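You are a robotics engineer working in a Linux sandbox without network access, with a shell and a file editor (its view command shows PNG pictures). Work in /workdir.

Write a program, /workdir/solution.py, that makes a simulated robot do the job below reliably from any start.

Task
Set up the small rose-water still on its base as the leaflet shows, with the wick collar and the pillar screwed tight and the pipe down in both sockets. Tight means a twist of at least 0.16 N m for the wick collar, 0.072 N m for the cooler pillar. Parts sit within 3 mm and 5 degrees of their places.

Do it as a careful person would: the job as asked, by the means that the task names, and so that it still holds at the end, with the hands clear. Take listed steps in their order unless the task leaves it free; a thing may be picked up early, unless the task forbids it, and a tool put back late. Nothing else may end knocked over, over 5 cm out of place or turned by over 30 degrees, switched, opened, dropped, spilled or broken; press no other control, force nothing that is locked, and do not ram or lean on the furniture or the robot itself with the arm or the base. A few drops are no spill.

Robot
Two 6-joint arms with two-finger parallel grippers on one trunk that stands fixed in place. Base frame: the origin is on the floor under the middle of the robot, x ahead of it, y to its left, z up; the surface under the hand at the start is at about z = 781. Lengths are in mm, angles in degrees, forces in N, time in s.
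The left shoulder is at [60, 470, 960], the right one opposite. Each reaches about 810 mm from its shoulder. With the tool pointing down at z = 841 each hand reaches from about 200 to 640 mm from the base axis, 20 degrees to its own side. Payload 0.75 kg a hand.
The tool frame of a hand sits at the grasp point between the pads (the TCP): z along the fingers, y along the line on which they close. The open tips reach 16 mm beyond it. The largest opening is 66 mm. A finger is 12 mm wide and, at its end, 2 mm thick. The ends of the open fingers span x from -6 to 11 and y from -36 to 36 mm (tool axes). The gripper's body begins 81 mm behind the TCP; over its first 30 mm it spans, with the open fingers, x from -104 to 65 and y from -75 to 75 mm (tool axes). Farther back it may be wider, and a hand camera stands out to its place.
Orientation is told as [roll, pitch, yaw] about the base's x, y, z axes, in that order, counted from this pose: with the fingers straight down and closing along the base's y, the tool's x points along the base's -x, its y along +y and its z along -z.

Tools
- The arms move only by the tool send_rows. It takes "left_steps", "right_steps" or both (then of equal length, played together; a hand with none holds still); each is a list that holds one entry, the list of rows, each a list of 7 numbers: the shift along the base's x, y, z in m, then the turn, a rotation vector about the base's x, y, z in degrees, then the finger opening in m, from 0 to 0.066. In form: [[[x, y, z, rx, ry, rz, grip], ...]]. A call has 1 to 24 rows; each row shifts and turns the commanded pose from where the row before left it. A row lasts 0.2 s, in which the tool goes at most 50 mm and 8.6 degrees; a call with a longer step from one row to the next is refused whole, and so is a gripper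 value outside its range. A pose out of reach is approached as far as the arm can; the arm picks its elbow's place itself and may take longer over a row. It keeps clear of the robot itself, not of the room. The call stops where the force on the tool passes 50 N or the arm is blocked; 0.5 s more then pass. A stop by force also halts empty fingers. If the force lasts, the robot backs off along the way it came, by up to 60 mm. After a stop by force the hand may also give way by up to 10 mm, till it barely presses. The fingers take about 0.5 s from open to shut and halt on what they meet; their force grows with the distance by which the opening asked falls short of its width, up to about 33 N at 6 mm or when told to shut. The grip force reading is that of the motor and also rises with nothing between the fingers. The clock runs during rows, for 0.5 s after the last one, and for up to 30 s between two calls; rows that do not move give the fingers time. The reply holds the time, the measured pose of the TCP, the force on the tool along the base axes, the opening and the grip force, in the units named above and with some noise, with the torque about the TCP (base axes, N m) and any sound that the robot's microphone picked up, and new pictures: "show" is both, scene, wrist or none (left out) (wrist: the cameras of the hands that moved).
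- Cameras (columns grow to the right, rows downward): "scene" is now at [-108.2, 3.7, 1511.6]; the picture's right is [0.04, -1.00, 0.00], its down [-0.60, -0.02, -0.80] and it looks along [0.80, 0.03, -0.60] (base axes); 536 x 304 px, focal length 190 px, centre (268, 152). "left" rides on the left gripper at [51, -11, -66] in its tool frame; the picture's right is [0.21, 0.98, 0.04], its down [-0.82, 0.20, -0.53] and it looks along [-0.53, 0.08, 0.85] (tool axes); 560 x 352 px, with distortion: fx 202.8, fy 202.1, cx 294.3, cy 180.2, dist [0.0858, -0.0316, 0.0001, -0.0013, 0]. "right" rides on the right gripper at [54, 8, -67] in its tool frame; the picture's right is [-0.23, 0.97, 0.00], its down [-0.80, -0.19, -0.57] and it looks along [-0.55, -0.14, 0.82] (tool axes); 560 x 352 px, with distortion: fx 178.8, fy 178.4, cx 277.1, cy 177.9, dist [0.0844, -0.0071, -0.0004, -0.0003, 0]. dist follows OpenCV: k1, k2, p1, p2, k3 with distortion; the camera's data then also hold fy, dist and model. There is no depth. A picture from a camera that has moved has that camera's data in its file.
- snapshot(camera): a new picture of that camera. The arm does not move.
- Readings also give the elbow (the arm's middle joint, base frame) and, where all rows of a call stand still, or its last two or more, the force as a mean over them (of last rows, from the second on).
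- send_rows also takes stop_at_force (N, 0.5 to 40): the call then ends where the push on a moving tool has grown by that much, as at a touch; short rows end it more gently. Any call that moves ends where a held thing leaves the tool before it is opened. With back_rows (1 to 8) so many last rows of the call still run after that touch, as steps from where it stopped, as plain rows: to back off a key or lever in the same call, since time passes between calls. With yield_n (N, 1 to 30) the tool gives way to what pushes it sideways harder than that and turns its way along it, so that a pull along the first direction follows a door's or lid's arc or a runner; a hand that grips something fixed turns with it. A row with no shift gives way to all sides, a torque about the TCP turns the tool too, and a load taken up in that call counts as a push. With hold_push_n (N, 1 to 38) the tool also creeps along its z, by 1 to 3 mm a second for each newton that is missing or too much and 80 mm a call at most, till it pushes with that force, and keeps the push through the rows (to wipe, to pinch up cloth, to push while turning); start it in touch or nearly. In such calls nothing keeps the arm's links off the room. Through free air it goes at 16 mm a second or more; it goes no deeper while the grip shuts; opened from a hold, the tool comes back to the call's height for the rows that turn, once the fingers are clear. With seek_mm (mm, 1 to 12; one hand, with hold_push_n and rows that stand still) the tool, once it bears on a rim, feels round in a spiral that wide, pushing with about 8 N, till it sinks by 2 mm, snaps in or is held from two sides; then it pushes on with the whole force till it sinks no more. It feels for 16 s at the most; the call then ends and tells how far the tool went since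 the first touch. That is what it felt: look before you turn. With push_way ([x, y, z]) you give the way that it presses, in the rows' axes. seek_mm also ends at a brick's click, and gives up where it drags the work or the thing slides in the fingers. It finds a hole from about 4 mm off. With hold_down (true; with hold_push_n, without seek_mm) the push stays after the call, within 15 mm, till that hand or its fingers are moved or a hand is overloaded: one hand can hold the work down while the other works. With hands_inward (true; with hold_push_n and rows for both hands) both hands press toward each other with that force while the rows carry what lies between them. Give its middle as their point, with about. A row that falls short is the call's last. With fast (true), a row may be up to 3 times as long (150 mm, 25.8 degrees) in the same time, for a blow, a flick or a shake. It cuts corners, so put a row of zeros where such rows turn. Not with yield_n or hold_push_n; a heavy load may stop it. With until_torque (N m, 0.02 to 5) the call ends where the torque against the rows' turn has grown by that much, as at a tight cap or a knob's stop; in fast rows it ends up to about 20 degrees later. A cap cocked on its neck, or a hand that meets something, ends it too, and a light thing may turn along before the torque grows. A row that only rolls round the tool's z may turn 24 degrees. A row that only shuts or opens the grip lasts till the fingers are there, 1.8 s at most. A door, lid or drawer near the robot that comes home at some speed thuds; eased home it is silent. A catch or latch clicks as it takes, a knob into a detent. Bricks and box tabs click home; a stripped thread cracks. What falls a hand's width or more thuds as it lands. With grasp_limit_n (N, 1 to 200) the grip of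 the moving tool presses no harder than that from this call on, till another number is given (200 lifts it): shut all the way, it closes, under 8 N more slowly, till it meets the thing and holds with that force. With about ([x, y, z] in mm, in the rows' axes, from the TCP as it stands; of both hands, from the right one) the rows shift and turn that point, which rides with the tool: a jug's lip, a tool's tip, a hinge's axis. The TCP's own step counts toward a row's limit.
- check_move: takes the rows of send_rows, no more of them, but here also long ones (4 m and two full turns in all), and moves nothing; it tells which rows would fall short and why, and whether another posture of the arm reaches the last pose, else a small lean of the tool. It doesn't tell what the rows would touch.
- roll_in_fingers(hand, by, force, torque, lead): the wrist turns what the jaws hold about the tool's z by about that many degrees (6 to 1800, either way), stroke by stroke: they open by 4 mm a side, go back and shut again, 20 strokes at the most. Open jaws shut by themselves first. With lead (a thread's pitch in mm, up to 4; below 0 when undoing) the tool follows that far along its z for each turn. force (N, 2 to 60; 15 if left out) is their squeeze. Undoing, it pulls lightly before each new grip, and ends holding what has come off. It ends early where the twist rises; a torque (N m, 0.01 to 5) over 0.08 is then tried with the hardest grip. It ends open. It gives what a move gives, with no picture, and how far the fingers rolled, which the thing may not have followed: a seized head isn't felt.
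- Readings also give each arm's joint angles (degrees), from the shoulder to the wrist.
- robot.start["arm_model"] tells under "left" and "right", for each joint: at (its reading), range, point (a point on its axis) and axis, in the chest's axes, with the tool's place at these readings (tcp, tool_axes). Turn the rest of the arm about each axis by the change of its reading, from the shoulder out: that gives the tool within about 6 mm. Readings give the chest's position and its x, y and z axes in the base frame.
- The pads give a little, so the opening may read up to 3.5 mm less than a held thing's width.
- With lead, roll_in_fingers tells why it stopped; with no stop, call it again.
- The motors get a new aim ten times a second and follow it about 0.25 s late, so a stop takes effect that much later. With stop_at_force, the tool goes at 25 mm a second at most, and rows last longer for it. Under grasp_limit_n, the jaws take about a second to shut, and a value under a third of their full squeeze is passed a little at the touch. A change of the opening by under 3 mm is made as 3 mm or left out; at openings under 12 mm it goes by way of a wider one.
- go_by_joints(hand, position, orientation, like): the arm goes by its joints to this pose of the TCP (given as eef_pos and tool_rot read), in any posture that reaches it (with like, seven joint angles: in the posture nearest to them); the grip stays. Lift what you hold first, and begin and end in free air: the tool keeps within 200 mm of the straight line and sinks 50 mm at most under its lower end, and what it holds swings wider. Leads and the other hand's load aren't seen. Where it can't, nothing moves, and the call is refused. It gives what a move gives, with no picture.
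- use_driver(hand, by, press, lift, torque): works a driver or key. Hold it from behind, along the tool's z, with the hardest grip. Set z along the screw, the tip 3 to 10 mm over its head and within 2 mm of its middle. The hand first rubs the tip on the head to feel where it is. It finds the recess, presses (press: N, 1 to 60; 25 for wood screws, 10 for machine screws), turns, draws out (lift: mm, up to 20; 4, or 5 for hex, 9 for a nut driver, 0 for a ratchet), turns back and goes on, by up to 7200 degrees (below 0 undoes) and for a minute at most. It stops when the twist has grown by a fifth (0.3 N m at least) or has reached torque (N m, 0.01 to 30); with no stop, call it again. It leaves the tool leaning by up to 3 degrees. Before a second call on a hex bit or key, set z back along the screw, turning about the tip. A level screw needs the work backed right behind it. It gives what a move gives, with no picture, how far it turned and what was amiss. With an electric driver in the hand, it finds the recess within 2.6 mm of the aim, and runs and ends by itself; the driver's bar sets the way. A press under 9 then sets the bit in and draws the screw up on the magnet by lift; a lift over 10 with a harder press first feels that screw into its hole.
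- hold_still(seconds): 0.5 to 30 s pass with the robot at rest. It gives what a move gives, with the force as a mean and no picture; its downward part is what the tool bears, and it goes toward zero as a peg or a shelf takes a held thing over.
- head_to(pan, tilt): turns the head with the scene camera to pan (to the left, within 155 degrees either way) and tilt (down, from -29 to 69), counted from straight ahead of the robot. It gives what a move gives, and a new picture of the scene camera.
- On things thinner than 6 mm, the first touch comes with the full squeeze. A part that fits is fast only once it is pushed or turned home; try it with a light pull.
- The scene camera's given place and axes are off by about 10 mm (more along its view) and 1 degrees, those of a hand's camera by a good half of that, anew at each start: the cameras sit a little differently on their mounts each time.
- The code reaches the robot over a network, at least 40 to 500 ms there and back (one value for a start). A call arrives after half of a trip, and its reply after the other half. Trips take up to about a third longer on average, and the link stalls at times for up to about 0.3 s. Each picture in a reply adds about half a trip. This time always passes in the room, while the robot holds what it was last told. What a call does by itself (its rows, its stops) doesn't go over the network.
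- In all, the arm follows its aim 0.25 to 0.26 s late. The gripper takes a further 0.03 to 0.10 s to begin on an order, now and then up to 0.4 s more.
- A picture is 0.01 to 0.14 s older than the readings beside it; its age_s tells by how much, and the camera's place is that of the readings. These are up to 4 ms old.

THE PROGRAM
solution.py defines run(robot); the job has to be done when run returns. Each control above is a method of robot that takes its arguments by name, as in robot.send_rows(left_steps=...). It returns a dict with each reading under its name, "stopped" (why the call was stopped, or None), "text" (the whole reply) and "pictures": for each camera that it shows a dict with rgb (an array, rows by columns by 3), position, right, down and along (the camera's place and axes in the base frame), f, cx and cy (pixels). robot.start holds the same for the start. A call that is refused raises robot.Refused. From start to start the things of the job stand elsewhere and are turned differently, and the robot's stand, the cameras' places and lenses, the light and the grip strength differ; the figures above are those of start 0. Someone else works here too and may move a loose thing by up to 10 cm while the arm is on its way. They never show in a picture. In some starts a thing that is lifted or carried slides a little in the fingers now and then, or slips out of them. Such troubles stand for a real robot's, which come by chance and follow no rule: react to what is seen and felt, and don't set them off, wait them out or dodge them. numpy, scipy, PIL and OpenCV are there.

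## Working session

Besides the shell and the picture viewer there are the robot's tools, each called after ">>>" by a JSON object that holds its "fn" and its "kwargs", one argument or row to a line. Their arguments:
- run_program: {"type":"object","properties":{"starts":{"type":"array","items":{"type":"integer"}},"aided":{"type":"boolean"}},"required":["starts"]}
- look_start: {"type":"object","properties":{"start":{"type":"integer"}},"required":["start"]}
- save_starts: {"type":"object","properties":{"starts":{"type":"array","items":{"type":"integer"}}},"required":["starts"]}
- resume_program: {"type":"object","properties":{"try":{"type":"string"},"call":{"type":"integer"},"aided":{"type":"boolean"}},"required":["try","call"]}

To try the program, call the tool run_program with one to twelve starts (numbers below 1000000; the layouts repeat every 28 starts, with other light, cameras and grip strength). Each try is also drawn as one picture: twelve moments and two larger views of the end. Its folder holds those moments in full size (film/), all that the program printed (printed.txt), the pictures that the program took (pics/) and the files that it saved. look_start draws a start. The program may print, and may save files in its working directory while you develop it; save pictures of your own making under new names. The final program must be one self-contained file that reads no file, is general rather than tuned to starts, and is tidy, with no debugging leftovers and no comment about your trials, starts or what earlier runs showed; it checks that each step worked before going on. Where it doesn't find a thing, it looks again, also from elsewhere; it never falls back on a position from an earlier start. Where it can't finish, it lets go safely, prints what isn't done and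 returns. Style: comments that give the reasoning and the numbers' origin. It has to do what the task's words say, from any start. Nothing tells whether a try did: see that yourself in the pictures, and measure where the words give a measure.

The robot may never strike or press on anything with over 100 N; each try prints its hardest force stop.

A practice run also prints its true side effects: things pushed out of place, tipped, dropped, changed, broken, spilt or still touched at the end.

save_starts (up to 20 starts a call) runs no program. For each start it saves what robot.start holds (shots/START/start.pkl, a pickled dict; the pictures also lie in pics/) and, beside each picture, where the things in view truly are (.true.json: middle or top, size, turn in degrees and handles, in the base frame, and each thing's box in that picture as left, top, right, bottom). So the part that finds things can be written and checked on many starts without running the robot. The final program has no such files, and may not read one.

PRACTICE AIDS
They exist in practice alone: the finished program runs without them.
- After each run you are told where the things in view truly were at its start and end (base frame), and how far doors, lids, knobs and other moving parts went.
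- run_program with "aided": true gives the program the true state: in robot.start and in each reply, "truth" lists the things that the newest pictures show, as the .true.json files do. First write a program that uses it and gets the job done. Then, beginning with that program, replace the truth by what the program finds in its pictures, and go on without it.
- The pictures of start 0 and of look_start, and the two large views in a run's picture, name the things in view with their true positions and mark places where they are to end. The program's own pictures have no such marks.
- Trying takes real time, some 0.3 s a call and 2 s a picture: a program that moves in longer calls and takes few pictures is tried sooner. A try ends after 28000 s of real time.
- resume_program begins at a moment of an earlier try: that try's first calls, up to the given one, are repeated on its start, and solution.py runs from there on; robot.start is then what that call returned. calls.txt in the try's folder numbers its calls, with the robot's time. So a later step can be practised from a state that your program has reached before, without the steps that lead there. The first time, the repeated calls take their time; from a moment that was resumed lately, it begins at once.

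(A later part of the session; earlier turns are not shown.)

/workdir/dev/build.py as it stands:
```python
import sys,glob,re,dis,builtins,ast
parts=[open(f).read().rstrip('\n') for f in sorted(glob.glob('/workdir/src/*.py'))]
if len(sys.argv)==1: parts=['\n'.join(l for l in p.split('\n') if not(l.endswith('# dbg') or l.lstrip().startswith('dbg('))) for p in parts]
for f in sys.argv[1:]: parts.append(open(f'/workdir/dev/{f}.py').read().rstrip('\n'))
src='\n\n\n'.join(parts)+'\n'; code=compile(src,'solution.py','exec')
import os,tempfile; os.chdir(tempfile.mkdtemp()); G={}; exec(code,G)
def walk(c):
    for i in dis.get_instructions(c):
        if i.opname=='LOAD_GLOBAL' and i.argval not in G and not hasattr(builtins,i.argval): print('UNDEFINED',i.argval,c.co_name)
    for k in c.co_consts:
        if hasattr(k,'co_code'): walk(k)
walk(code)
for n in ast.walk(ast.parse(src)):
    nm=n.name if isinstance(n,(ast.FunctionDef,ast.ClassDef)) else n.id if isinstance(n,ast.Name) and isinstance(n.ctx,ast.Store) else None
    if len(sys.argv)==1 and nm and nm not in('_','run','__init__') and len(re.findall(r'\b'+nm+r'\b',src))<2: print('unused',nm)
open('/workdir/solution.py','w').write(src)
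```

```bash
cd /workdir; ls; ls src; wc -l src/*; python3 dev/build.py rec
```

```text
dev
old
pics
runs
shots
solution.py
src
start0
a_kinematics.py
b_rig.py
c_camera.py
d_shapes.py
e_fit.py
f_scene.py
g_room.py
h_plan.py
i_handling.py
j_job.py
   157 src/a_kinematics.py
   182 src/b_rig.py
   214 src/c_camera.py
   145 src/d_shapes.py
   188 src/e_fit.py
   249 src/f_scene.py
   112 src/g_room.py
   313 src/h_plan.py
   281 src/i_handling.py
   266 src/j_job.py
  2107 total
```

>>> {"fn": "run_program", "kwargs": {
  "starts": [2,3,13,17,18,20],
  "aided": true
}}

```text
start 2: the program ran to its end; ended at 676 s after 397 calls; force stops 4, the hardest at 50 N; side effects: rs pot is still touched; picture: runs/039_start2/film.png
truly, at the start (base frame, mm): still base middle [571.0, 68.0, 794.0], turned -64.0 degrees; spirit burner middle [604.0, -314.0, 818.0], turned -12.0 degrees; stove ring middle [530.0, -200.0, 834.0], turned 151.0 degrees; still pot middle [666.0, -171.0, 842.0], turned -112.0 degrees; petal basket middle [526.0, -329.0, 829.0], turned 129.0 degrees; onion head middle [681.0, -325.0, 840.0], turned 4.0 degrees; receiver bottle middle [393.0, 261.0, 836.0], turned -83.0 degrees; drip funnel middle [420.0, -253.0, 791.0], turned 21.0 degrees; cooler drum middle [451.0, 429.0, 830.0], turned -70.0 degrees; swan neck pipe middle [569.0, 410.0, 823.0], turned -70.0 degrees; wick collar middle [380.0, 325.0, 812.0], turned -8.0 degrees; cooler pillar middle [526.0, 319.0, 862.0], turned -92.0 degrees; still cooler board middle [467.0, 374.0, 802.0], turned -70.0 degrees; still pot board middle [604.0, -255.0, 789.0], turned -79.0 degrees
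truly, at the end (base frame, mm): still base middle [546.0, 39.0, 794.0], turned -74.0 degrees; spirit burner middle [527.0, 108.0, 808.0], turned 158.0 degrees; stove ring middle [527.0, 109.0, 831.0], turned 85.0 degrees; still pot middle [645.0, -249.0, 914.0], turned -118.0 degrees; petal basket middle [526.0, -329.0, 829.0], turned 129.0 degrees; onion head middle [681.0, -325.0, 840.0], turned 4.0 degrees; receiver bottle middle [393.0, 261.0, 836.0], turned -83.0 degrees; drip funnel middle [420.0, -253.0, 791.0], turned 21.0 degrees; cooler drum middle [451.0, 429.0, 830.0], turned -70.0 degrees; swan neck pipe middle [569.0, 410.0, 823.0], turned -70.0 degrees; wick collar middle [527.0, 108.0, 829.0], turned 39.0 degrees; cooler pillar middle [526.0, 319.0, 862.0], turned -92.0 degrees; still pot board middle [604.0, -255.0, 789.0], turned -79.0 degrees; leaflet middle [891.0, -130.0, 911.0], turned -85.0 degrees; still cooler board middle [467.0, 374.0, 802.0], turned -70.0 degrees; small green t-shirt middle [319.0, 774.0, 813.0], its own corners (two of the hem, then the upper outer ends) [[310.0, 722.0, 786.0], [301.0, 788.0, 785.0], [280.0, 853.0, 785.0], [370.0, 718.0, 785.0]], the middle of its top edge [321.0, 831.0, 806.0], 20% lying open
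truly, parts that move: kitchen scale tare button slides from 0 (shut) to 2 (open) mm: -0 at the start, -0 to -0 on the way, -0 at the end
Starting over with the pot: stopped in row 5 (right hand): the arm was blocked; the commanded pose is now the measured one.
Starting over with the pot: stopped in row 3 (right hand): the force on the tool passed its limit at 50 N (the readings are from after the stop); the commanded pose is now the measured one.
Starting over with the pot: stopped in row 3 (right hand): the force on the tool passed its limit at 50 N (the readings are from after the stop); the commanded pose is now the measured one.
Starting over with the pot: stopped in row 3 (right hand): the force on the tool passed its limit at 50 N (the readings are from after the stop); the commanded pose is now the measured one.
Starting over with the pot: stopped in row 7 (right hand): the arm was blocked; the commanded pose is now the measured one.
Stopped: stopped in row 5 (right hand): the force on the tool passed its limit at 50 N (the readings are from after the stop); the commanded pose is now the measured one. Not done: seat the pot, seat the basket, seat the head, seat the pillar, tighten the pillar, seat the bottle, seat the funnel, seat the drum, seat the pipe.

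start 3: the program crashed; ended at 125 s after 52 calls; force stops 0; side effects: none; picture: runs/039_start3/film.png
truly, at the start (base frame, mm): still base middle [518.0, 74.0, 803.0], turned -101.0 degrees; spirit burner middle [329.0, 317.0, 826.0], turned 108.0 degrees; stove ring middle [322.0, 475.0, 842.0], turned -101.0 degrees; still pot middle [511.0, 462.0, 850.0], turned -154.0 degrees; petal basket middle [400.0, 316.0, 837.0], turned -62.0 degrees; onion head middle [513.0, 323.0, 848.0], turned -49.0 degrees; receiver bottle middle [439.0, -326.0, 845.0], turned 3.0 degrees; drip funnel middle [339.0, -228.0, 800.0], turned -7.0 degrees; cooler drum middle [513.0, -210.0, 839.0], turned -85.0 degrees; swan neck pipe middle [623.0, -258.0, 832.0], turned -85.0 degrees; wick collar middle [402.0, -268.0, 821.0], turned 73.0 degrees; cooler pillar middle [558.0, -336.0, 871.0], turned 45.0 degrees; still cooler board middle [513.0, -267.0, 811.0], turned -85.0 degrees; still pot board middle [425.0, 411.0, 797.0], turned -81.0 degrees
truly, at the end (base frame, mm): still base middle [518.0, 73.0, 803.0], turned -101.0 degrees; spirit burner middle [533.0, 144.0, 816.0], turned 22.0 degrees; stove ring middle [322.0, 475.0, 842.0], turned -101.0 degrees; still pot middle [511.0, 462.0, 850.0], turned -154.0 degrees; petal basket middle [400.0, 316.0, 837.0], turned -62.0 degrees; onion head middle [513.0, 323.0, 848.0], turned -49.0 degrees; receiver bottle middle [506.0, -274.0, 845.0], turned 6.0 degrees; drip funnel middle [339.0, -228.0, 800.0], turned -7.0 degrees; cooler drum middle [513.0, -210.0, 839.0], turned -85.0 degrees; swan neck pipe middle [623.0, -258.0, 832.0], turned -85.0 degrees; wick collar middle [402.0, -268.0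, 821.0], turned 73.0 degrees; cooler pillar middle [558.0, -336.0, 871.0], turned 45.0 degrees; still cooler board middle [513.0, -267.0, 811.0], turned -85.0 degrees; still pot board middle [425.0, 411.0, 797.0], turned -81.0 degrees; leaflet middle [836.0, -234.0, 919.0], turned -92.0 degrees; small green t-shirt middle [361.0, 780.0, 821.0], its own corners (two of the hem, then the upper outer ends) [[345.0, 730.0, 794.0], [344.0, 796.0, 793.0], [332.0, 863.0, 794.0], [404.0, 718.0, 794.0]], the middle of its top edge [370.0, 836.0, 814.0], 20% lying open
truly, parts that move: kitchen scale tare button slides from 0 (shut) to 2 (open) mm: -0 at the start, -0 to -0 on the way, -0 at the end
Starting over with the collar: the bottle seems to have moved.
Traceback (most recent call last):
  File "solution.py", line 2115, in run
    job.work()
    ~~~~~~~~^^
  File "solution.py", line 2095, in work
    mark(self, "recover" if troubled else step.__name__, name)  # dbg
    ~~~~^^^^^^^^^^^^^^^^^^^^^^^^^^^^^^^^^^^^^^^^^^^^^^^^^^^^^^
  File "solution.py", line 2156, in mark
    pickle.dump(pack(job), open(f'st_{job.rig.robot.n:04d}.pkl', 'wb')); dbg('==', what, name, 'call', job.rig.robot.n, 't', job.rig.reply['time_s'])
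    ~~~~~~~~~~~^^^^^^^^^^^^^^^^^^^^^^^^^^^^^^^^^^^^^^^^^^^^^^^^^^^^^^^^
_pickle.PicklingError: Can't pickle <class '<run_path>.Thing'>: import of module '<run_path>' failed

start 13: the program ran to its end; ended at 2189 s after 1428 calls; force stops 0; side effects: none; picture: runs/039_start13/film.png
truly, at the start (base frame, mm): still base middle [564.0, 122.0, 805.0], turned -86.0 degrees; spirit burner middle [374.0, 368.0, 830.0], turned 16.0 degrees; stove ring middle [378.0, 481.0, 846.0], turned -108.0 degrees; still pot middle [574.0, 482.0, 854.0], turned -80.0 degrees; petal basket middle [488.0, 348.0, 841.0], turned -29.0 degrees; onion head middle [579.0, 364.0, 852.0], turned -74.0 degrees; receiver bottle middle [428.0, -263.0, 848.0], turned -69.0 degrees; drip funnel middle [450.0, -132.0, 814.0], turned 85.0 degrees; cooler drum middle [555.0, -154.0, 842.0], turned -99.0 degrees; swan neck pipe middle [653.0, -229.0, 834.0], turned -99.0 degrees; wick collar middle [419.0, -202.0, 823.0], turned 25.0 degrees; cooler pillar middle [568.0, -290.0, 874.0], turned 27.0 degrees; still cooler board middle [542.0, -211.0, 813.0], turned -99.0 degrees; still pot board middle [480.0, 434.0, 800.0], turned -86.0 degrees
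truly, at the end (base frame, mm): still base middle [559.0, 108.0, 805.0], turned -87.0 degrees; spirit burner middle [554.0, 182.0, 819.0], turned 148.0 degrees; stove ring middle [554.0, 182.0, 843.0], turned -73.0 degrees; still pot middle [554.0, 182.0, 914.0], turned -100.0 degrees; onion head middle [554.0, 183.0, 988.0], turned -130.0 degrees; receiver bottle middle [563.0, 16.0, 838.0], turned 14.0 degrees; drip funnel middle [563.0, 16.0, 881.0], turned 114.0 degrees; cooler drum middle [582.0, 18.0, 957.0], turned -88.0 degrees; swan neck pipe middle [558.0, 100.0, 1027.0], turned -87.0 degrees; cooler pillar middle [620.0, 19.0, 890.0], turned -118.0 degrees; still pot board middle [480.0, 434.0, 800.0], turned -86.0 degrees
truly, parts that move: kitchen scale tare button slides from 0 (shut) to 2 (open) mm: -0 at the start, -0 to -0 on the way, -0 at the end
Starting over with the pot: the pot has slipped out of the fingers.
Starting over with the drum: the drum has slipped out of the fingers.
Starting over with the drum: the left arm has no free way.
Starting over with the drum: the left arm has no free way.
Starting over with the drum: the left arm has no free way.
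Starting over with the drum: the left arm has no free way.
The still is set up.

start 17: the program crashed; ended at 179 s after 78 calls; force stops 0; side effects: rs burner is still touched; picture: runs/039_start17/film.png
truly, at the start (base frame, mm): still base middle [471.0, -28.0, 805.0], turned -85.0 degrees; spirit burner middle [476.0, -267.0, 831.0], turned -99.0 degrees; stove ring middle [517.0, -420.0, 847.0], turned 136.0 degrees; still pot middle [342.0, -382.0, 855.0], turned 71.0 degrees; petal basket middle [540.0, -264.0, 842.0], turned 103.0 degrees; onion head middle [369.0, -278.0, 853.0], turned 15.0 degrees; receiver bottle middle [623.0, 367.0, 848.0], turned -38.0 degrees; drip funnel middle [712.0, 256.0, 802.0], turned -40.0 degrees; cooler drum middle [510.0, 237.0, 843.0], turned 77.0 degrees; swan neck pipe middle [413.0, 314.0, 835.0], turned 80.0 degrees; cooler pillar middle [499.0, 374.0, 875.0], turned 14.0 degrees; small green t-shirt middle [493.0, 708.0, 823.0], its own corners (two of the hem, then the upper outer ends) [[469.0, 662.0, 796.0], [480.0, 727.0, 796.0], [481.0, 795.0, 796.0], [525.0, 639.0, 796.0]], the middle of its top edge [513.0, 761.0, 816.0], 20% lying open; small wicker basket middle [488.0, 707.0, 826.0], turned -95.0 degrees; still pot board middle [446.0, -349.0, 800.0], turned 85.0 degrees
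truly, at the end (base frame, mm): still base middle [471.0, -28.0, 805.0], turned -86.0 degrees; spirit burner middle [511.0, -186.0, 999.0], turned 31.0 degrees; stove ring middle [517.0, -420.0, 847.0], turned 136.0 degrees; still pot middle [342.0, -382.0, 855.0], turned 71.0 degrees; petal basket middle [540.0, -264.0, 842.0], turned 103.0 degrees; onion head middle [369.0, -278.0, 853.0], turned 15.0 degrees; receiver bottle middle [542.0, 333.0, 848.0], turned -38.0 degrees; drip funnel middle [712.0, 256.0, 802.0], turned -40.0 degrees; cooler drum middle [510.0, 237.0, 843.0], turned 77.0 degrees; swan neck pipe middle [413.0, 314.0, 835.0], turned 80.0 degrees; wick collar middle [624.0, 292.0, 823.0], turned -84.0 degrees; cooler pillar middle [499.0, 374.0, 875.0], turned 14.0 degrees; still cooler board middle [525.0, 294.0, 813.0], turned 80.0 degrees; kitchen scale tare button middle [801.0, 179.0, 808.0], slid to -0.0 (shut 0.0, open 2.0); still pot board middle [446.0, -349.0, 800.0], turned 86.0 degrees; rock candy stick middle [864.0, 401.0, 797.0], turned -61.0 degrees
truly, parts that move: kitchen scale tare button slides from 0 (shut) to 2 (open) mm: -0 at the start, -0 to -0 on the way, -0 at the end
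Starting over with the collar: the bottle seems to have moved.
Traceback (most recent call last):
  File "solution.py", line 2115, in run
    job.work()
    ~~~~~~~~^^
  File "solution.py", line 2095, in work
    mark(self, "recover" if troubled else step.__name__, name)  # dbg
    ~~~~^^^^^^^^^^^^^^^^^^^^^^^^^^^^^^^^^^^^^^^^^^^^^^^^^^^^^^
  File "solution.py", line 2156, in mark
    pickle.dump(pack(job), open(f'st_{job.rig.robot.n:04d}.pkl', 'wb')); dbg('==', what, name, 'call', job.rig.robot.n, 't', job.rig.reply['time_s'])
    ~~~~~~~~~~~^^^^^^^^^^^^^^^^^^^^^^^^^^^^^^^^^^^^^^^^^^^^^^^^^^^^^^^^
_pickle.PicklingError: Can't pickle <class '<run_path>.Thing'>: import of module '<run_path>' failed

start 18: the program ran to its end; ended at 1901 s after 1161 calls; force stops 0; side effects: none; picture: runs/039_start18/film.png
truly, at the start (base frame, mm): still base middle [466.0, 12.0, 791.0], turned 96.0 degrees; spirit burner middle [479.0, 305.0, 813.0], turned 93.0 degrees; stove ring middle [392.0, 378.0, 830.0], turned -174.0 degrees; still pot middle [509.0, 455.0, 838.0], turned -159.0 degrees; petal basket middle [417.0, 248.0, 825.0], turned 10.0 degrees; onion head middle [559.0, 317.0, 836.0], turned 93.0 degrees; receiver bottle middle [388.0, -403.0, 833.0], turned 151.0 degrees; drip funnel middle [325.0, -251.0, 787.0], turned -175.0 degrees; cooler drum middle [495.0, -261.0, 827.0], turned -96.0 degrees; swan neck pipe middle [595.0, -329.0, 820.0], turned -96.0 degrees; wick collar middle [365.0, -326.0, 808.0], turned -135.0 degrees; cooler pillar middle [516.0, -394.0, 859.0], turned -147.0 degrees; still cooler board middle [485.0, -318.0, 798.0], turned -96.0 degrees; still pot board middle [468.0, 364.0, 785.0], turned -66.0 degrees
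truly, at the end (base frame, mm): still base middle [467.0, 12.0, 791.0], turned 95.0 degrees; stove ring middle [474.0, -61.0, 828.0], turned 91.0 degrees; still pot middle [475.0, -60.0, 898.0], turned 68.0 degrees; onion head middle [476.0, -61.0, 971.0], turned -48.0 degrees; receiver bottle middle [458.0, 104.0, 823.0], turned 27.0 degrees; cooler drum middle [440.0, 101.0, 940.0], turned 94.0 degrees; swan neck pipe middle [469.0, 21.0, 1010.0], turned 95.0 degrees; cooler pillar middle [403.0, 98.0, 875.0], turned 2.0 degrees; still pot board middle [468.0, 364.0, 785.0], turned -66.0 degrees; still cooler board middle [482.0, -318.0, 798.0], turned -96.0 degrees; small green t-shirt middle [339.0, 743.0, 809.0], its own corners (two of the hem, then the upper outer ends) [[323.0, 693.0, 782.0], [323.0, 759.0, 781.0], [311.0, 826.0, 781.0], [382.0, 681.0, 781.0]], the middle of its top edge [349.0, 798.0, 802.0], 20% lying open; small wicker basket middle [334.0, 741.0, 812.0], turned -85.0 degrees
truly, parts that move: kitchen scale tare button slides from 0 (shut) to 2 (open) mm: -0 at the start, -0 to -0 on the way, -0 at the end
Starting over with the pipe: the pipe has slipped out of the fingers.
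The still is set up.

start 20: the program ran to its end; ended at 855 s after 470 calls; force stops 0; side effects: rs wick on the floor; picture: runs/039_start20/film.png
truly, at the start (base frame, mm): still base middle [553.0, 84.0, 802.0], turned -69.0 degrees; spirit burner middle [479.0, 341.0, 826.0], turned -106.0 degrees; stove ring middle [345.0, 431.0, 842.0], turned -58.0 degrees; still pot middle [488.0, 501.0, 850.0], turned 31.0 degrees; petal basket middle [405.0, 280.0, 837.0], turned 121.0 degrees; onion head middle [544.0, 391.0, 848.0], turned 34.0 degrees; receiver bottle middle [528.0, -344.0, 843.0], turned -114.0 degrees; drip funnel middle [510.0, -221.0, 811.0], turned -78.0 degrees; cooler drum middle [613.0, -210.0, 838.0], turned -81.0 degrees; swan neck pipe middle [726.0, -250.0, 830.0], turned -81.0 degrees; wick collar middle [494.0, -294.0, 819.0], turned 63.0 degrees; cooler pillar middle [666.0, -331.0, 869.0], turned 62.0 degrees; still pot board middle [462.0, 409.0, 797.0], turned -61.0 degrees; still cooler board middle [618.0, -267.0, 809.0], turned -81.0 degrees
truly, at the end (base frame, mm): still base middle [549.0, 66.0, 802.0], turned -80.0 degrees; spirit burner middle [537.0, 135.0, 815.0], turned -135.0 degrees; stove ring middle [345.0, 431.0, 842.0], turned -58.0 degrees; still pot middle [488.0, 501.0, 850.0], turned 31.0 degrees; petal basket middle [405.0, 280.0, 837.0], turned 121.0 degrees; onion head middle [544.0, 391.0, 848.0], turned 34.0 degrees; receiver bottle middle [528.0, -344.0, 843.0], turned -114.0 degrees; drip funnel middle [510.0, -221.0, 811.0], turned -78.0 degrees; cooler drum middle [613.0, -210.0, 838.0], turned -81.0 degrees; swan neck pipe middle [726.0, -250.0, 830.0], turned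 -81.0 degrees; cooler pillar middle [666.0, -331.0, 869.0], turned 62.0 degrees; still pot board middle [462.0, 409.0, 797.0], turned -61.0 degrees; small green t-shirt middle [320.0, 776.0, 820.0], its own corners (two of the hem, then the upper outer ends) [[312.0, 724.0, 793.0], [302.0, 789.0, 793.0], [280.0, 854.0, 793.0], [372.0, 721.0, 793.0]], the middle of its top edge [322.0, 833.0, 813.0], 20% lying open; small wicker basket middle [315.0, 773.0, 823.0], turned -77.0 degrees
truly, parts that move: kitchen scale tare button slides from 0 (shut) to 2 (open) mm: -0 at the start, -0 to -0 on the way, -0 at the end
Starting over with the collar: something was heard to fall.
Starting over with the collar: the fingers have missed the collar.
Starting over with the collar: the fingers have missed the collar.
Starting over with the collar: the fingers have missed the collar.
Starting over with the collar: the collar is not where it was.
Stopped: no hand can bring the collar to its place. Not done: seat the collar, tighten the collar, seat the ring, seat the pot, seat the basket, seat the head, seat the pillar, tighten the pillar, seat the bottle, seat the funnel, seat the drum, seat the pipe.
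```

```bash
cd /workdir; cat src/i_handling.py
```

```text
# ======================================================================================
# Handling the parts
# ======================================================================================

class Handler:
    def __init__(self, rig, scene):
        self.rig, self.scene, self.arms = rig, scene, list(rig.arms.values())
        self.doubted = set()       # things that have been missed once

    def travel(self, arm, goal):
        """Go by a free way to a pose of the tool, or to a posture."""
        q = arm.joints_for(goal).clip(*JOINT_RANGE) if goal.ndim == 2 else goal
        if np.abs(q - arm.wanted).max() > 0.1:
            path = arm.sweep(Room(self.scene, arm).route(q), 0.7 if arm.load else 0.9)
            arm.trim *= 0.3
            arm.follow(path, PAD / 2 if goal.ndim == 2 else None, rest=1)
            if arm.adrift:
                arm.anchor(arm.aim)

    def park(self, arm):
        """Take an arm out of the other's way. A load is swung aside about the shoulder, so that it keeps its tilt."""
        if not arm.load:
            self.travel(arm, PARKED)
        elif arm.q[0] > 15:
            inward = unit((shoulder(arm.hand) - arm.tool[:3, 3]) * [1, 1, 0])
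            q = arm.joints_for(moved(arm.tool, np.linspace(0, 240, 13)[:, None] * (UP + 0.5 * inward)))
            q[:, 0] = 10
            balls = np.vstack([tool_balls(arm.gap), load_balls(arm.load, arm.tool)])
            self.travel(arm, q[np.argmax(within_limits(q) * Room(self.scene, arm).clearance(q, balls, 35))])

    def check(self, thing, view):
        """See a thing where this hand's camera has it, and make sure that it is still there."""
        before = thing.frame
        held = any(thing.goes_with(arm) for arm in self.arms)
        lean = 2.5 if held or before[2, 2] < 0.99 else 0.2
        yaw = 0 if thing.shape.round else 1.5
        spread = np.array([2, 2, 1.5, lean, lean, yaw])
        share, length = match(thing, [view], spread, spread * [5, 5, 3, 4, 4, 3], self.scene.others(thing),
                              axes=before[:3, :3])
        dbg("   check", thing.name, round(share, 2), round(length), difference(thing.frame, before).round(1))
        if share < (0.6 if held else 0.9) * SURE:
            thing.frame = before
            if length > 60:
                raise Failure(f"the {thing.name} is not where it was")

    def check_others(self, thing, views):
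        """A neighbour that has been moved may now be in the way. One that is just hard to see raises only one alarm."""
        for other in set(self.scene.others(thing)) - self.doubted:
            if norm(other.middle - thing.middle) < 250 and not self.scene.covered(other) and self.scene.gone(other, views):
                self.doubted.add(other)
                raise Failure(f"the {other.name} seems to have moved")

    def check_load(self, arm, view):
        """See how the load sits in the fingers. It can slide along the pads, and pivot between them."""
        thing, before = arm.load, arm.load.local
        pinch = transform(arm.hold, (PAD - 8 * UP)[None])[0] / thing.scale
        for reach in ([5, 1, 6, 3, 12, 3], [10, 2, 15, 8, 50, 8]):
            share, length = match(thing, [view], [1.0, 0.4, 1.0, 1, 2.5, 1], reach, self.scene.others(thing), pinch,
                                  arm.tool[:3, :3])
            dbg("   inhand", thing.name, round(share, 2), round(length), difference(thing.local, before).round(1))
            if share > SURE:
                break
            thing.local = before

    def reach(self, arm, thing, hold, width, rise):
        """Put the open fingers round a thing."""
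        arm.opening = min(width + SLACK + 6, FULL_OPENING)
        self.travel(arm, stand_off(thing.frame @ hold, rise=rise))
        view = self.rig.snapshot(arm.hand)
        if isinstance(thing.carrier, Thing):
            self.check(thing.root, view)
        self.check(thing, view)
        if rise:
            self.check_others(thing, [view])
        arm.opening = min(width + SLACK, FULL_OPENING)
        arm.glide(stand_off(thing.frame @ hold, 28, rise))
        self.check(thing, self.rig.snapshot(arm.hand))
        for distance in (16, 8, 3, 0, 0, 0):
            arm.glide(stand_off(thing.frame @ hold, distance, rise), 4)
            if norm(difference(arm.tool, thing.frame @ hold)[:3]) < 1.5:
                break
        dbg("   approach", difference(arm.tool, thing.frame @ hold).round(1), arm.reading("contact_force"))

    def shut(self, arm, thing, width, squeeze=200):
        arm.grip(0, grasp_limit_n=float(min(squeeze, 200)))
        dbg("   grip", arm.gap, round(width, 1), arm.reading("grip_force"))
        if not 0.6 * width < arm.gap < width + 4:
            raise Failure(f"the fingers have missed the {thing.name}")

    def grasp(self, arm, thing, hold, width, rise=0.5):
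        self.reach(arm, thing, hold, width, rise)
        self.shut(arm, thing, width)
        thing.ride_on(arm)
        thing.local[1, 3] -= (thing.local @ hold)[1, 3]       # the pads centre it
        arm.load, arm.load_width = thing, arm.gap

    def release(self, arm, rise=0.5):
        if arm.load:
            arm.glide(arm.tool, focus=None)        # a strained arm would spring as it lets go
            if arm.load.carrier is arm:
                arm.load.ride_on(None)
        arm.load = None
        arm.grip(max(arm.opening, arm.gap + SLACK * (arm.opening == 0)))
        arm.glide(stand_off(arm.tool, rise=rise), 6, focus=None)

    def fetch(self, thing, put):
        """Get the thing into a hand, in a hold for which put(holds, room) gives a low cost."""
        hands = plan_passage(self.scene, self.arms, thing, put)
        arm, hold, width = hands[0]
        self.park(arm.other)
        if not arm.load:
            lift = 40 + SEATS[thing.name].depth / 2 * (self.scene.misfit(thing.name)[0] < 10)
            self.grasp(arm, thing, hold, width)
            arm.glide(moved(arm.tool, lift * UP), 5, focus=None)
            self.check_load(arm, self.rig.snapshot(arm.hand))
        for arm, hold, width in hands[1:]:
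            giver = arm.other
            frame, _ = meeting_place(self.scene, thing, [(giver, giver.hold, giver.gap), (arm, hold, width)],
                                     allowed_lean(thing))
            self.carry(giver, frame)
            self.grasp(arm, thing, hold, width, rise=0)
            self.release(giver, rise=0)
            self.park(giver)
            self.check_load(arm, self.rig.snapshot(arm.hand))
        return arm

    def carry(self, arm, frame):
        self.travel(arm, frame @ arm.hold)
        self.check_load(arm, self.rig.snapshot(arm.hand))

    def sight_seat(self, arm):
        """One picture shows both the load and its seat, so the arm's own errors drop out."""
        scene, name, view = self.scene, arm.load.name, self.rig.snapshot(arm.hand)
        self.check_load(arm, view)
        parent = scene.things[SEATS[name].parent]
        self.check(parent.root, view)
        for bearer in (scene.things["head"], scene.things["drum"]) if name == "pipe" else (parent,):
            if bearer is not parent.root:
                before = bearer.frame  # dbg
                fit(bearer, [view], [1, 1, 0.3, 0, 0, 0, 0], scene.others(bearer))
                dbg("   bearer", bearer.name, difference(bearer.frame, before).round(1))

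    def lower(self, arm, seat, depth, axis):
        """Line the load up just above the mouth of its seat and let it down. Returns how high it stays."""
        thing, lead = arm.load, self.scene.scale * SEATS[arm.load.name].lead
        focus = transform(thing.local, lead[None])[0]

        def go_to(height):
            arm.glide(moved(seat, height * axis) @ arm.hold, 2.5, focus=focus)

        def off():
            """How far the load is beside the seat's axis, and how high along it."""
            shift = (thing.frame - seat)[:3] @ [*lead, 1]
            return norm(np.cross(shift, axis)), shift @ axis

        for height in (8, 5, 3.5, 2.5, 2, 2, 1.5, 1.5):
            go_to(min(depth + height, off()[1]))
            dbg("   above", height, np.round(np.subtract(off(), [0, depth]), 1), angle_between(thing.frame[:3, 2], seat[:3, 2]).round(1), arm.reading("contact_force"))
            if off()[1] < depth + 3.5 and off()[0] < 0.7:
                break
        truth(self, arm)  # dbg
        # The trim adds up what each step falls short, so a hindered load is pressed by some 4 N more each time.
        trim, stalls = arm.trim, 0
        for _ in range(60):
            before = off()[1]
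            go_to(before - (1.5 if stalls else np.clip(before / 3, 2, 2.5 if before > depth - 3 else 6)))
            stalls = stalls + 1 if before - off()[1] < 0.5 else 0
            dbg("   down", np.round(off(), 1), arm.reading("contact_force"))
            if before < 2.5 or off()[1] < 0.5 or stalls > (1 if arm.reading("contact_force")[2] > 9 else 5):
                break
        arm.trim = trim
        return off()[1]

    def insert(self, arm, bearing):
        """Put the load into its seat, turned by `bearing`; a screwed part goes as far as the start of its thread."""
        scene, thing, seat = self.scene, arm.load, SEATS[arm.load.name]
        depth = scene.scale * (seat.depth - seat.thread)

        def above(height, aside=(0, 0)):
            return scene.seat(thing.name) @ pose([*aside, scene.scale * seat.thread + height], about(2, bearing))

        mouth = above(depth) @ pose(scene.scale * seat.lead)
        self.travel(arm, vantage(scene, arm, above(depth + 45) @ arm.hold, mouth))
        self.sight_seat(arm)
        self.travel(arm, above(depth + 35) @ arm.hold)
        for aside in ((0, 0), (0, 0), (1.2, 0), (-0.6, 1), (-0.6, -1)):
            for _ in range(3):
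                goal = above(depth + 14) @ arm.hold
                arm.glide(goal, 7)
                self.sight_seat(arm)
                if norm(difference(above(depth + 14) @ arm.hold, goal)) < 4:
                    break
            # A part that is well in slides the rest of the way when it is let go.
            if self.lower(arm, above(0, aside), depth, above(0)[:3, 2]) < max(4.5, depth - 8):
                return
        raise Failure(f"the {thing.name} does not go into its seat")

    def verify(self, arm, thing):
        """See from two sides, or from more if in doubt, that a part stands in its seat. Returns its height over that."""
        scene, seat, views = self.scene, SEATS[thing.name], []
        parent, home = scene.things[seat.parent], pose(np.clip(scene.misfit(thing.name)[1], 0, seat.thread) * UP)
        yaw = 0 if thing.shape.round else 2
        spread = [0.5, 0.5, 2, 1, 1, 0] if seat.thread else [1, 1, 1.5, 1.5, 1.5, yaw]
        thing.ride_on(None)
        while len(views) < 4:
            thing.frame = scene.seat(thing.name) @ home
            if views:
                self.travel(arm, lookout(scene, arm, thing, [view.eye for view in views]))
            # Each picture is lined up by what bears the part, so the arm's own errors drop out.
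            latest, before = self.rig.snapshot(arm.hand), parent.root.frame
            self.check(parent.root, latest)
            for view in views:
                view.frame = parent.root.frame @ inverse(before) @ view.frame
            views.append(latest)
            thing.frame = scene.seat(thing.name) @ home
            if len(views) > 1:
                share, length = match(thing, views, spread, [4, 4, 10, 8, 8, 3 * yaw], scene.others(thing), seat.lead,
                                      thing.frame[:3, :3])
                beside, above, angle = scene.misfit(thing.name)
                dbg("   verify", thing.name, round(share, 2), round(length), np.round(scene.misfit(thing.name), 1))
                truth(self, None, thing)  # dbg
                # The task allows 3 mm and 5 degrees. A part that is caught on the rim of its seat is off by more.
                if share > 0.7 * SURE and length > 60 and beside < 3.5 and -4 < above < 3 + seat.thread and angle < 5.5:
                    thing.ride_on(parent)
                    self.check_others(thing, views)
                    return above
        raise Failure(f"the {thing.name} does not sit right")

    def place(self, thing):
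        """Bring a part to its seat from wherever it is. Returns the hand, which still holds it."""
        seat, lift = self.scene.seat(thing.name), self.scene.scale * SEATS[thing.name].depth + 45
        bearings = np.arange(0.0, 360, 5) if thing.shape.round else np.zeros(1)
        if (thing.name not in HOLE_DEPTHS and not thing.carrier and norm(thing.middle[:2] - BETWEEN) > 150
                and min(direct_cost(self.scene, arm, thing, hold_for(seat, lift)) for arm in self.arms) > RELAY):
            self.set_down(thing)
        for _ in range(3):       # if the part has turned in the fingers, it may have to change hands again
            arm = self.fetch(thing, hold_for(seat, lift))
            costs = tool_costs(Room(self.scene, arm), seat @ pose(rot=about(2, bearings)) @ arm.hold, arm.gap, lift)
            if np.isfinite(costs).any():
                self.insert(arm, bearings[costs.argmin()])
                return arm
        raise Failure(f"the {thing.name} cannot be brought over its seat")

    def twist(self, arm, thing, angle):
        """Turn the hand clockwise about a part, following its thread down. Returns the torque against it at the end."""
        frame = thing.frame
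        start = inverse(frame) @ true_tool(arm.hand, arm.errors, arm.wanted)
        angles = np.linspace(0, -angle, int(angle / 8) + 2)[1:]
        arm.trace(frame @ swung(start, angles, SEATS[thing.name].pitch))
        lever = (arm.tool[:3, 3] - frame[:3, 3]) / 1000
        return (arm.reading("ft_torque") + np.cross(lever, arm.reading("contact_force"))) @ frame[:3, 2]

    def swing_back(self, arm, thing, hold, width, first, last):
        """Open the fingers and bring them round a part from one angle to another."""
        arm.grip(width + SLACK)
        arm.trace(thing.frame @ swung(hold, np.linspace(first, last, int(abs(last - first) / 8) + 2)))
        if thing.root.name == "base":       # it slides easily
            fit(thing.root, [self.rig.snapshot(arm.hand)], [2, 2, 0, 0, 0, 1.5, 0], self.scene.others(thing.root))
        goal = thing.frame @ swung(hold, last)
        for _ in range(4):
            arm.glide(goal)
            if norm(difference(arm.tool, goal)[:3] @ thing.frame[:3, :3] * [1, 1, 0.5]) < 1.3:
                break

    def set_down(self, thing):
        """Put a part on a free spot, if possible upright and where both hands reach it."""
        frames, costs = resting_places(self.scene, thing)

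        def costs_for(arm):
            return costs + tool_costs(Room(self.scene, arm, None, PARKED), frames @ arm.hold, arm.gap, 45)

        arm = thing.carrier
        if arm not in self.arms or not arm.other.load and costs_for(arm).min() > costs.min() + 50:
            arm = self.fetch(thing, hold_for(frames[costs.argmin()], 45))
        costs = costs_for(arm)
        if not np.isfinite(costs).any():
            raise Failure(f"there is no room to set the {thing.name} down")
        self.park(arm.other)
        self.carry(arm, moved(frames[costs.argmin()], 45 * UP))
        self.lower(arm, frames[costs.argmin()], 10, UP)
        self.release(arm)
```

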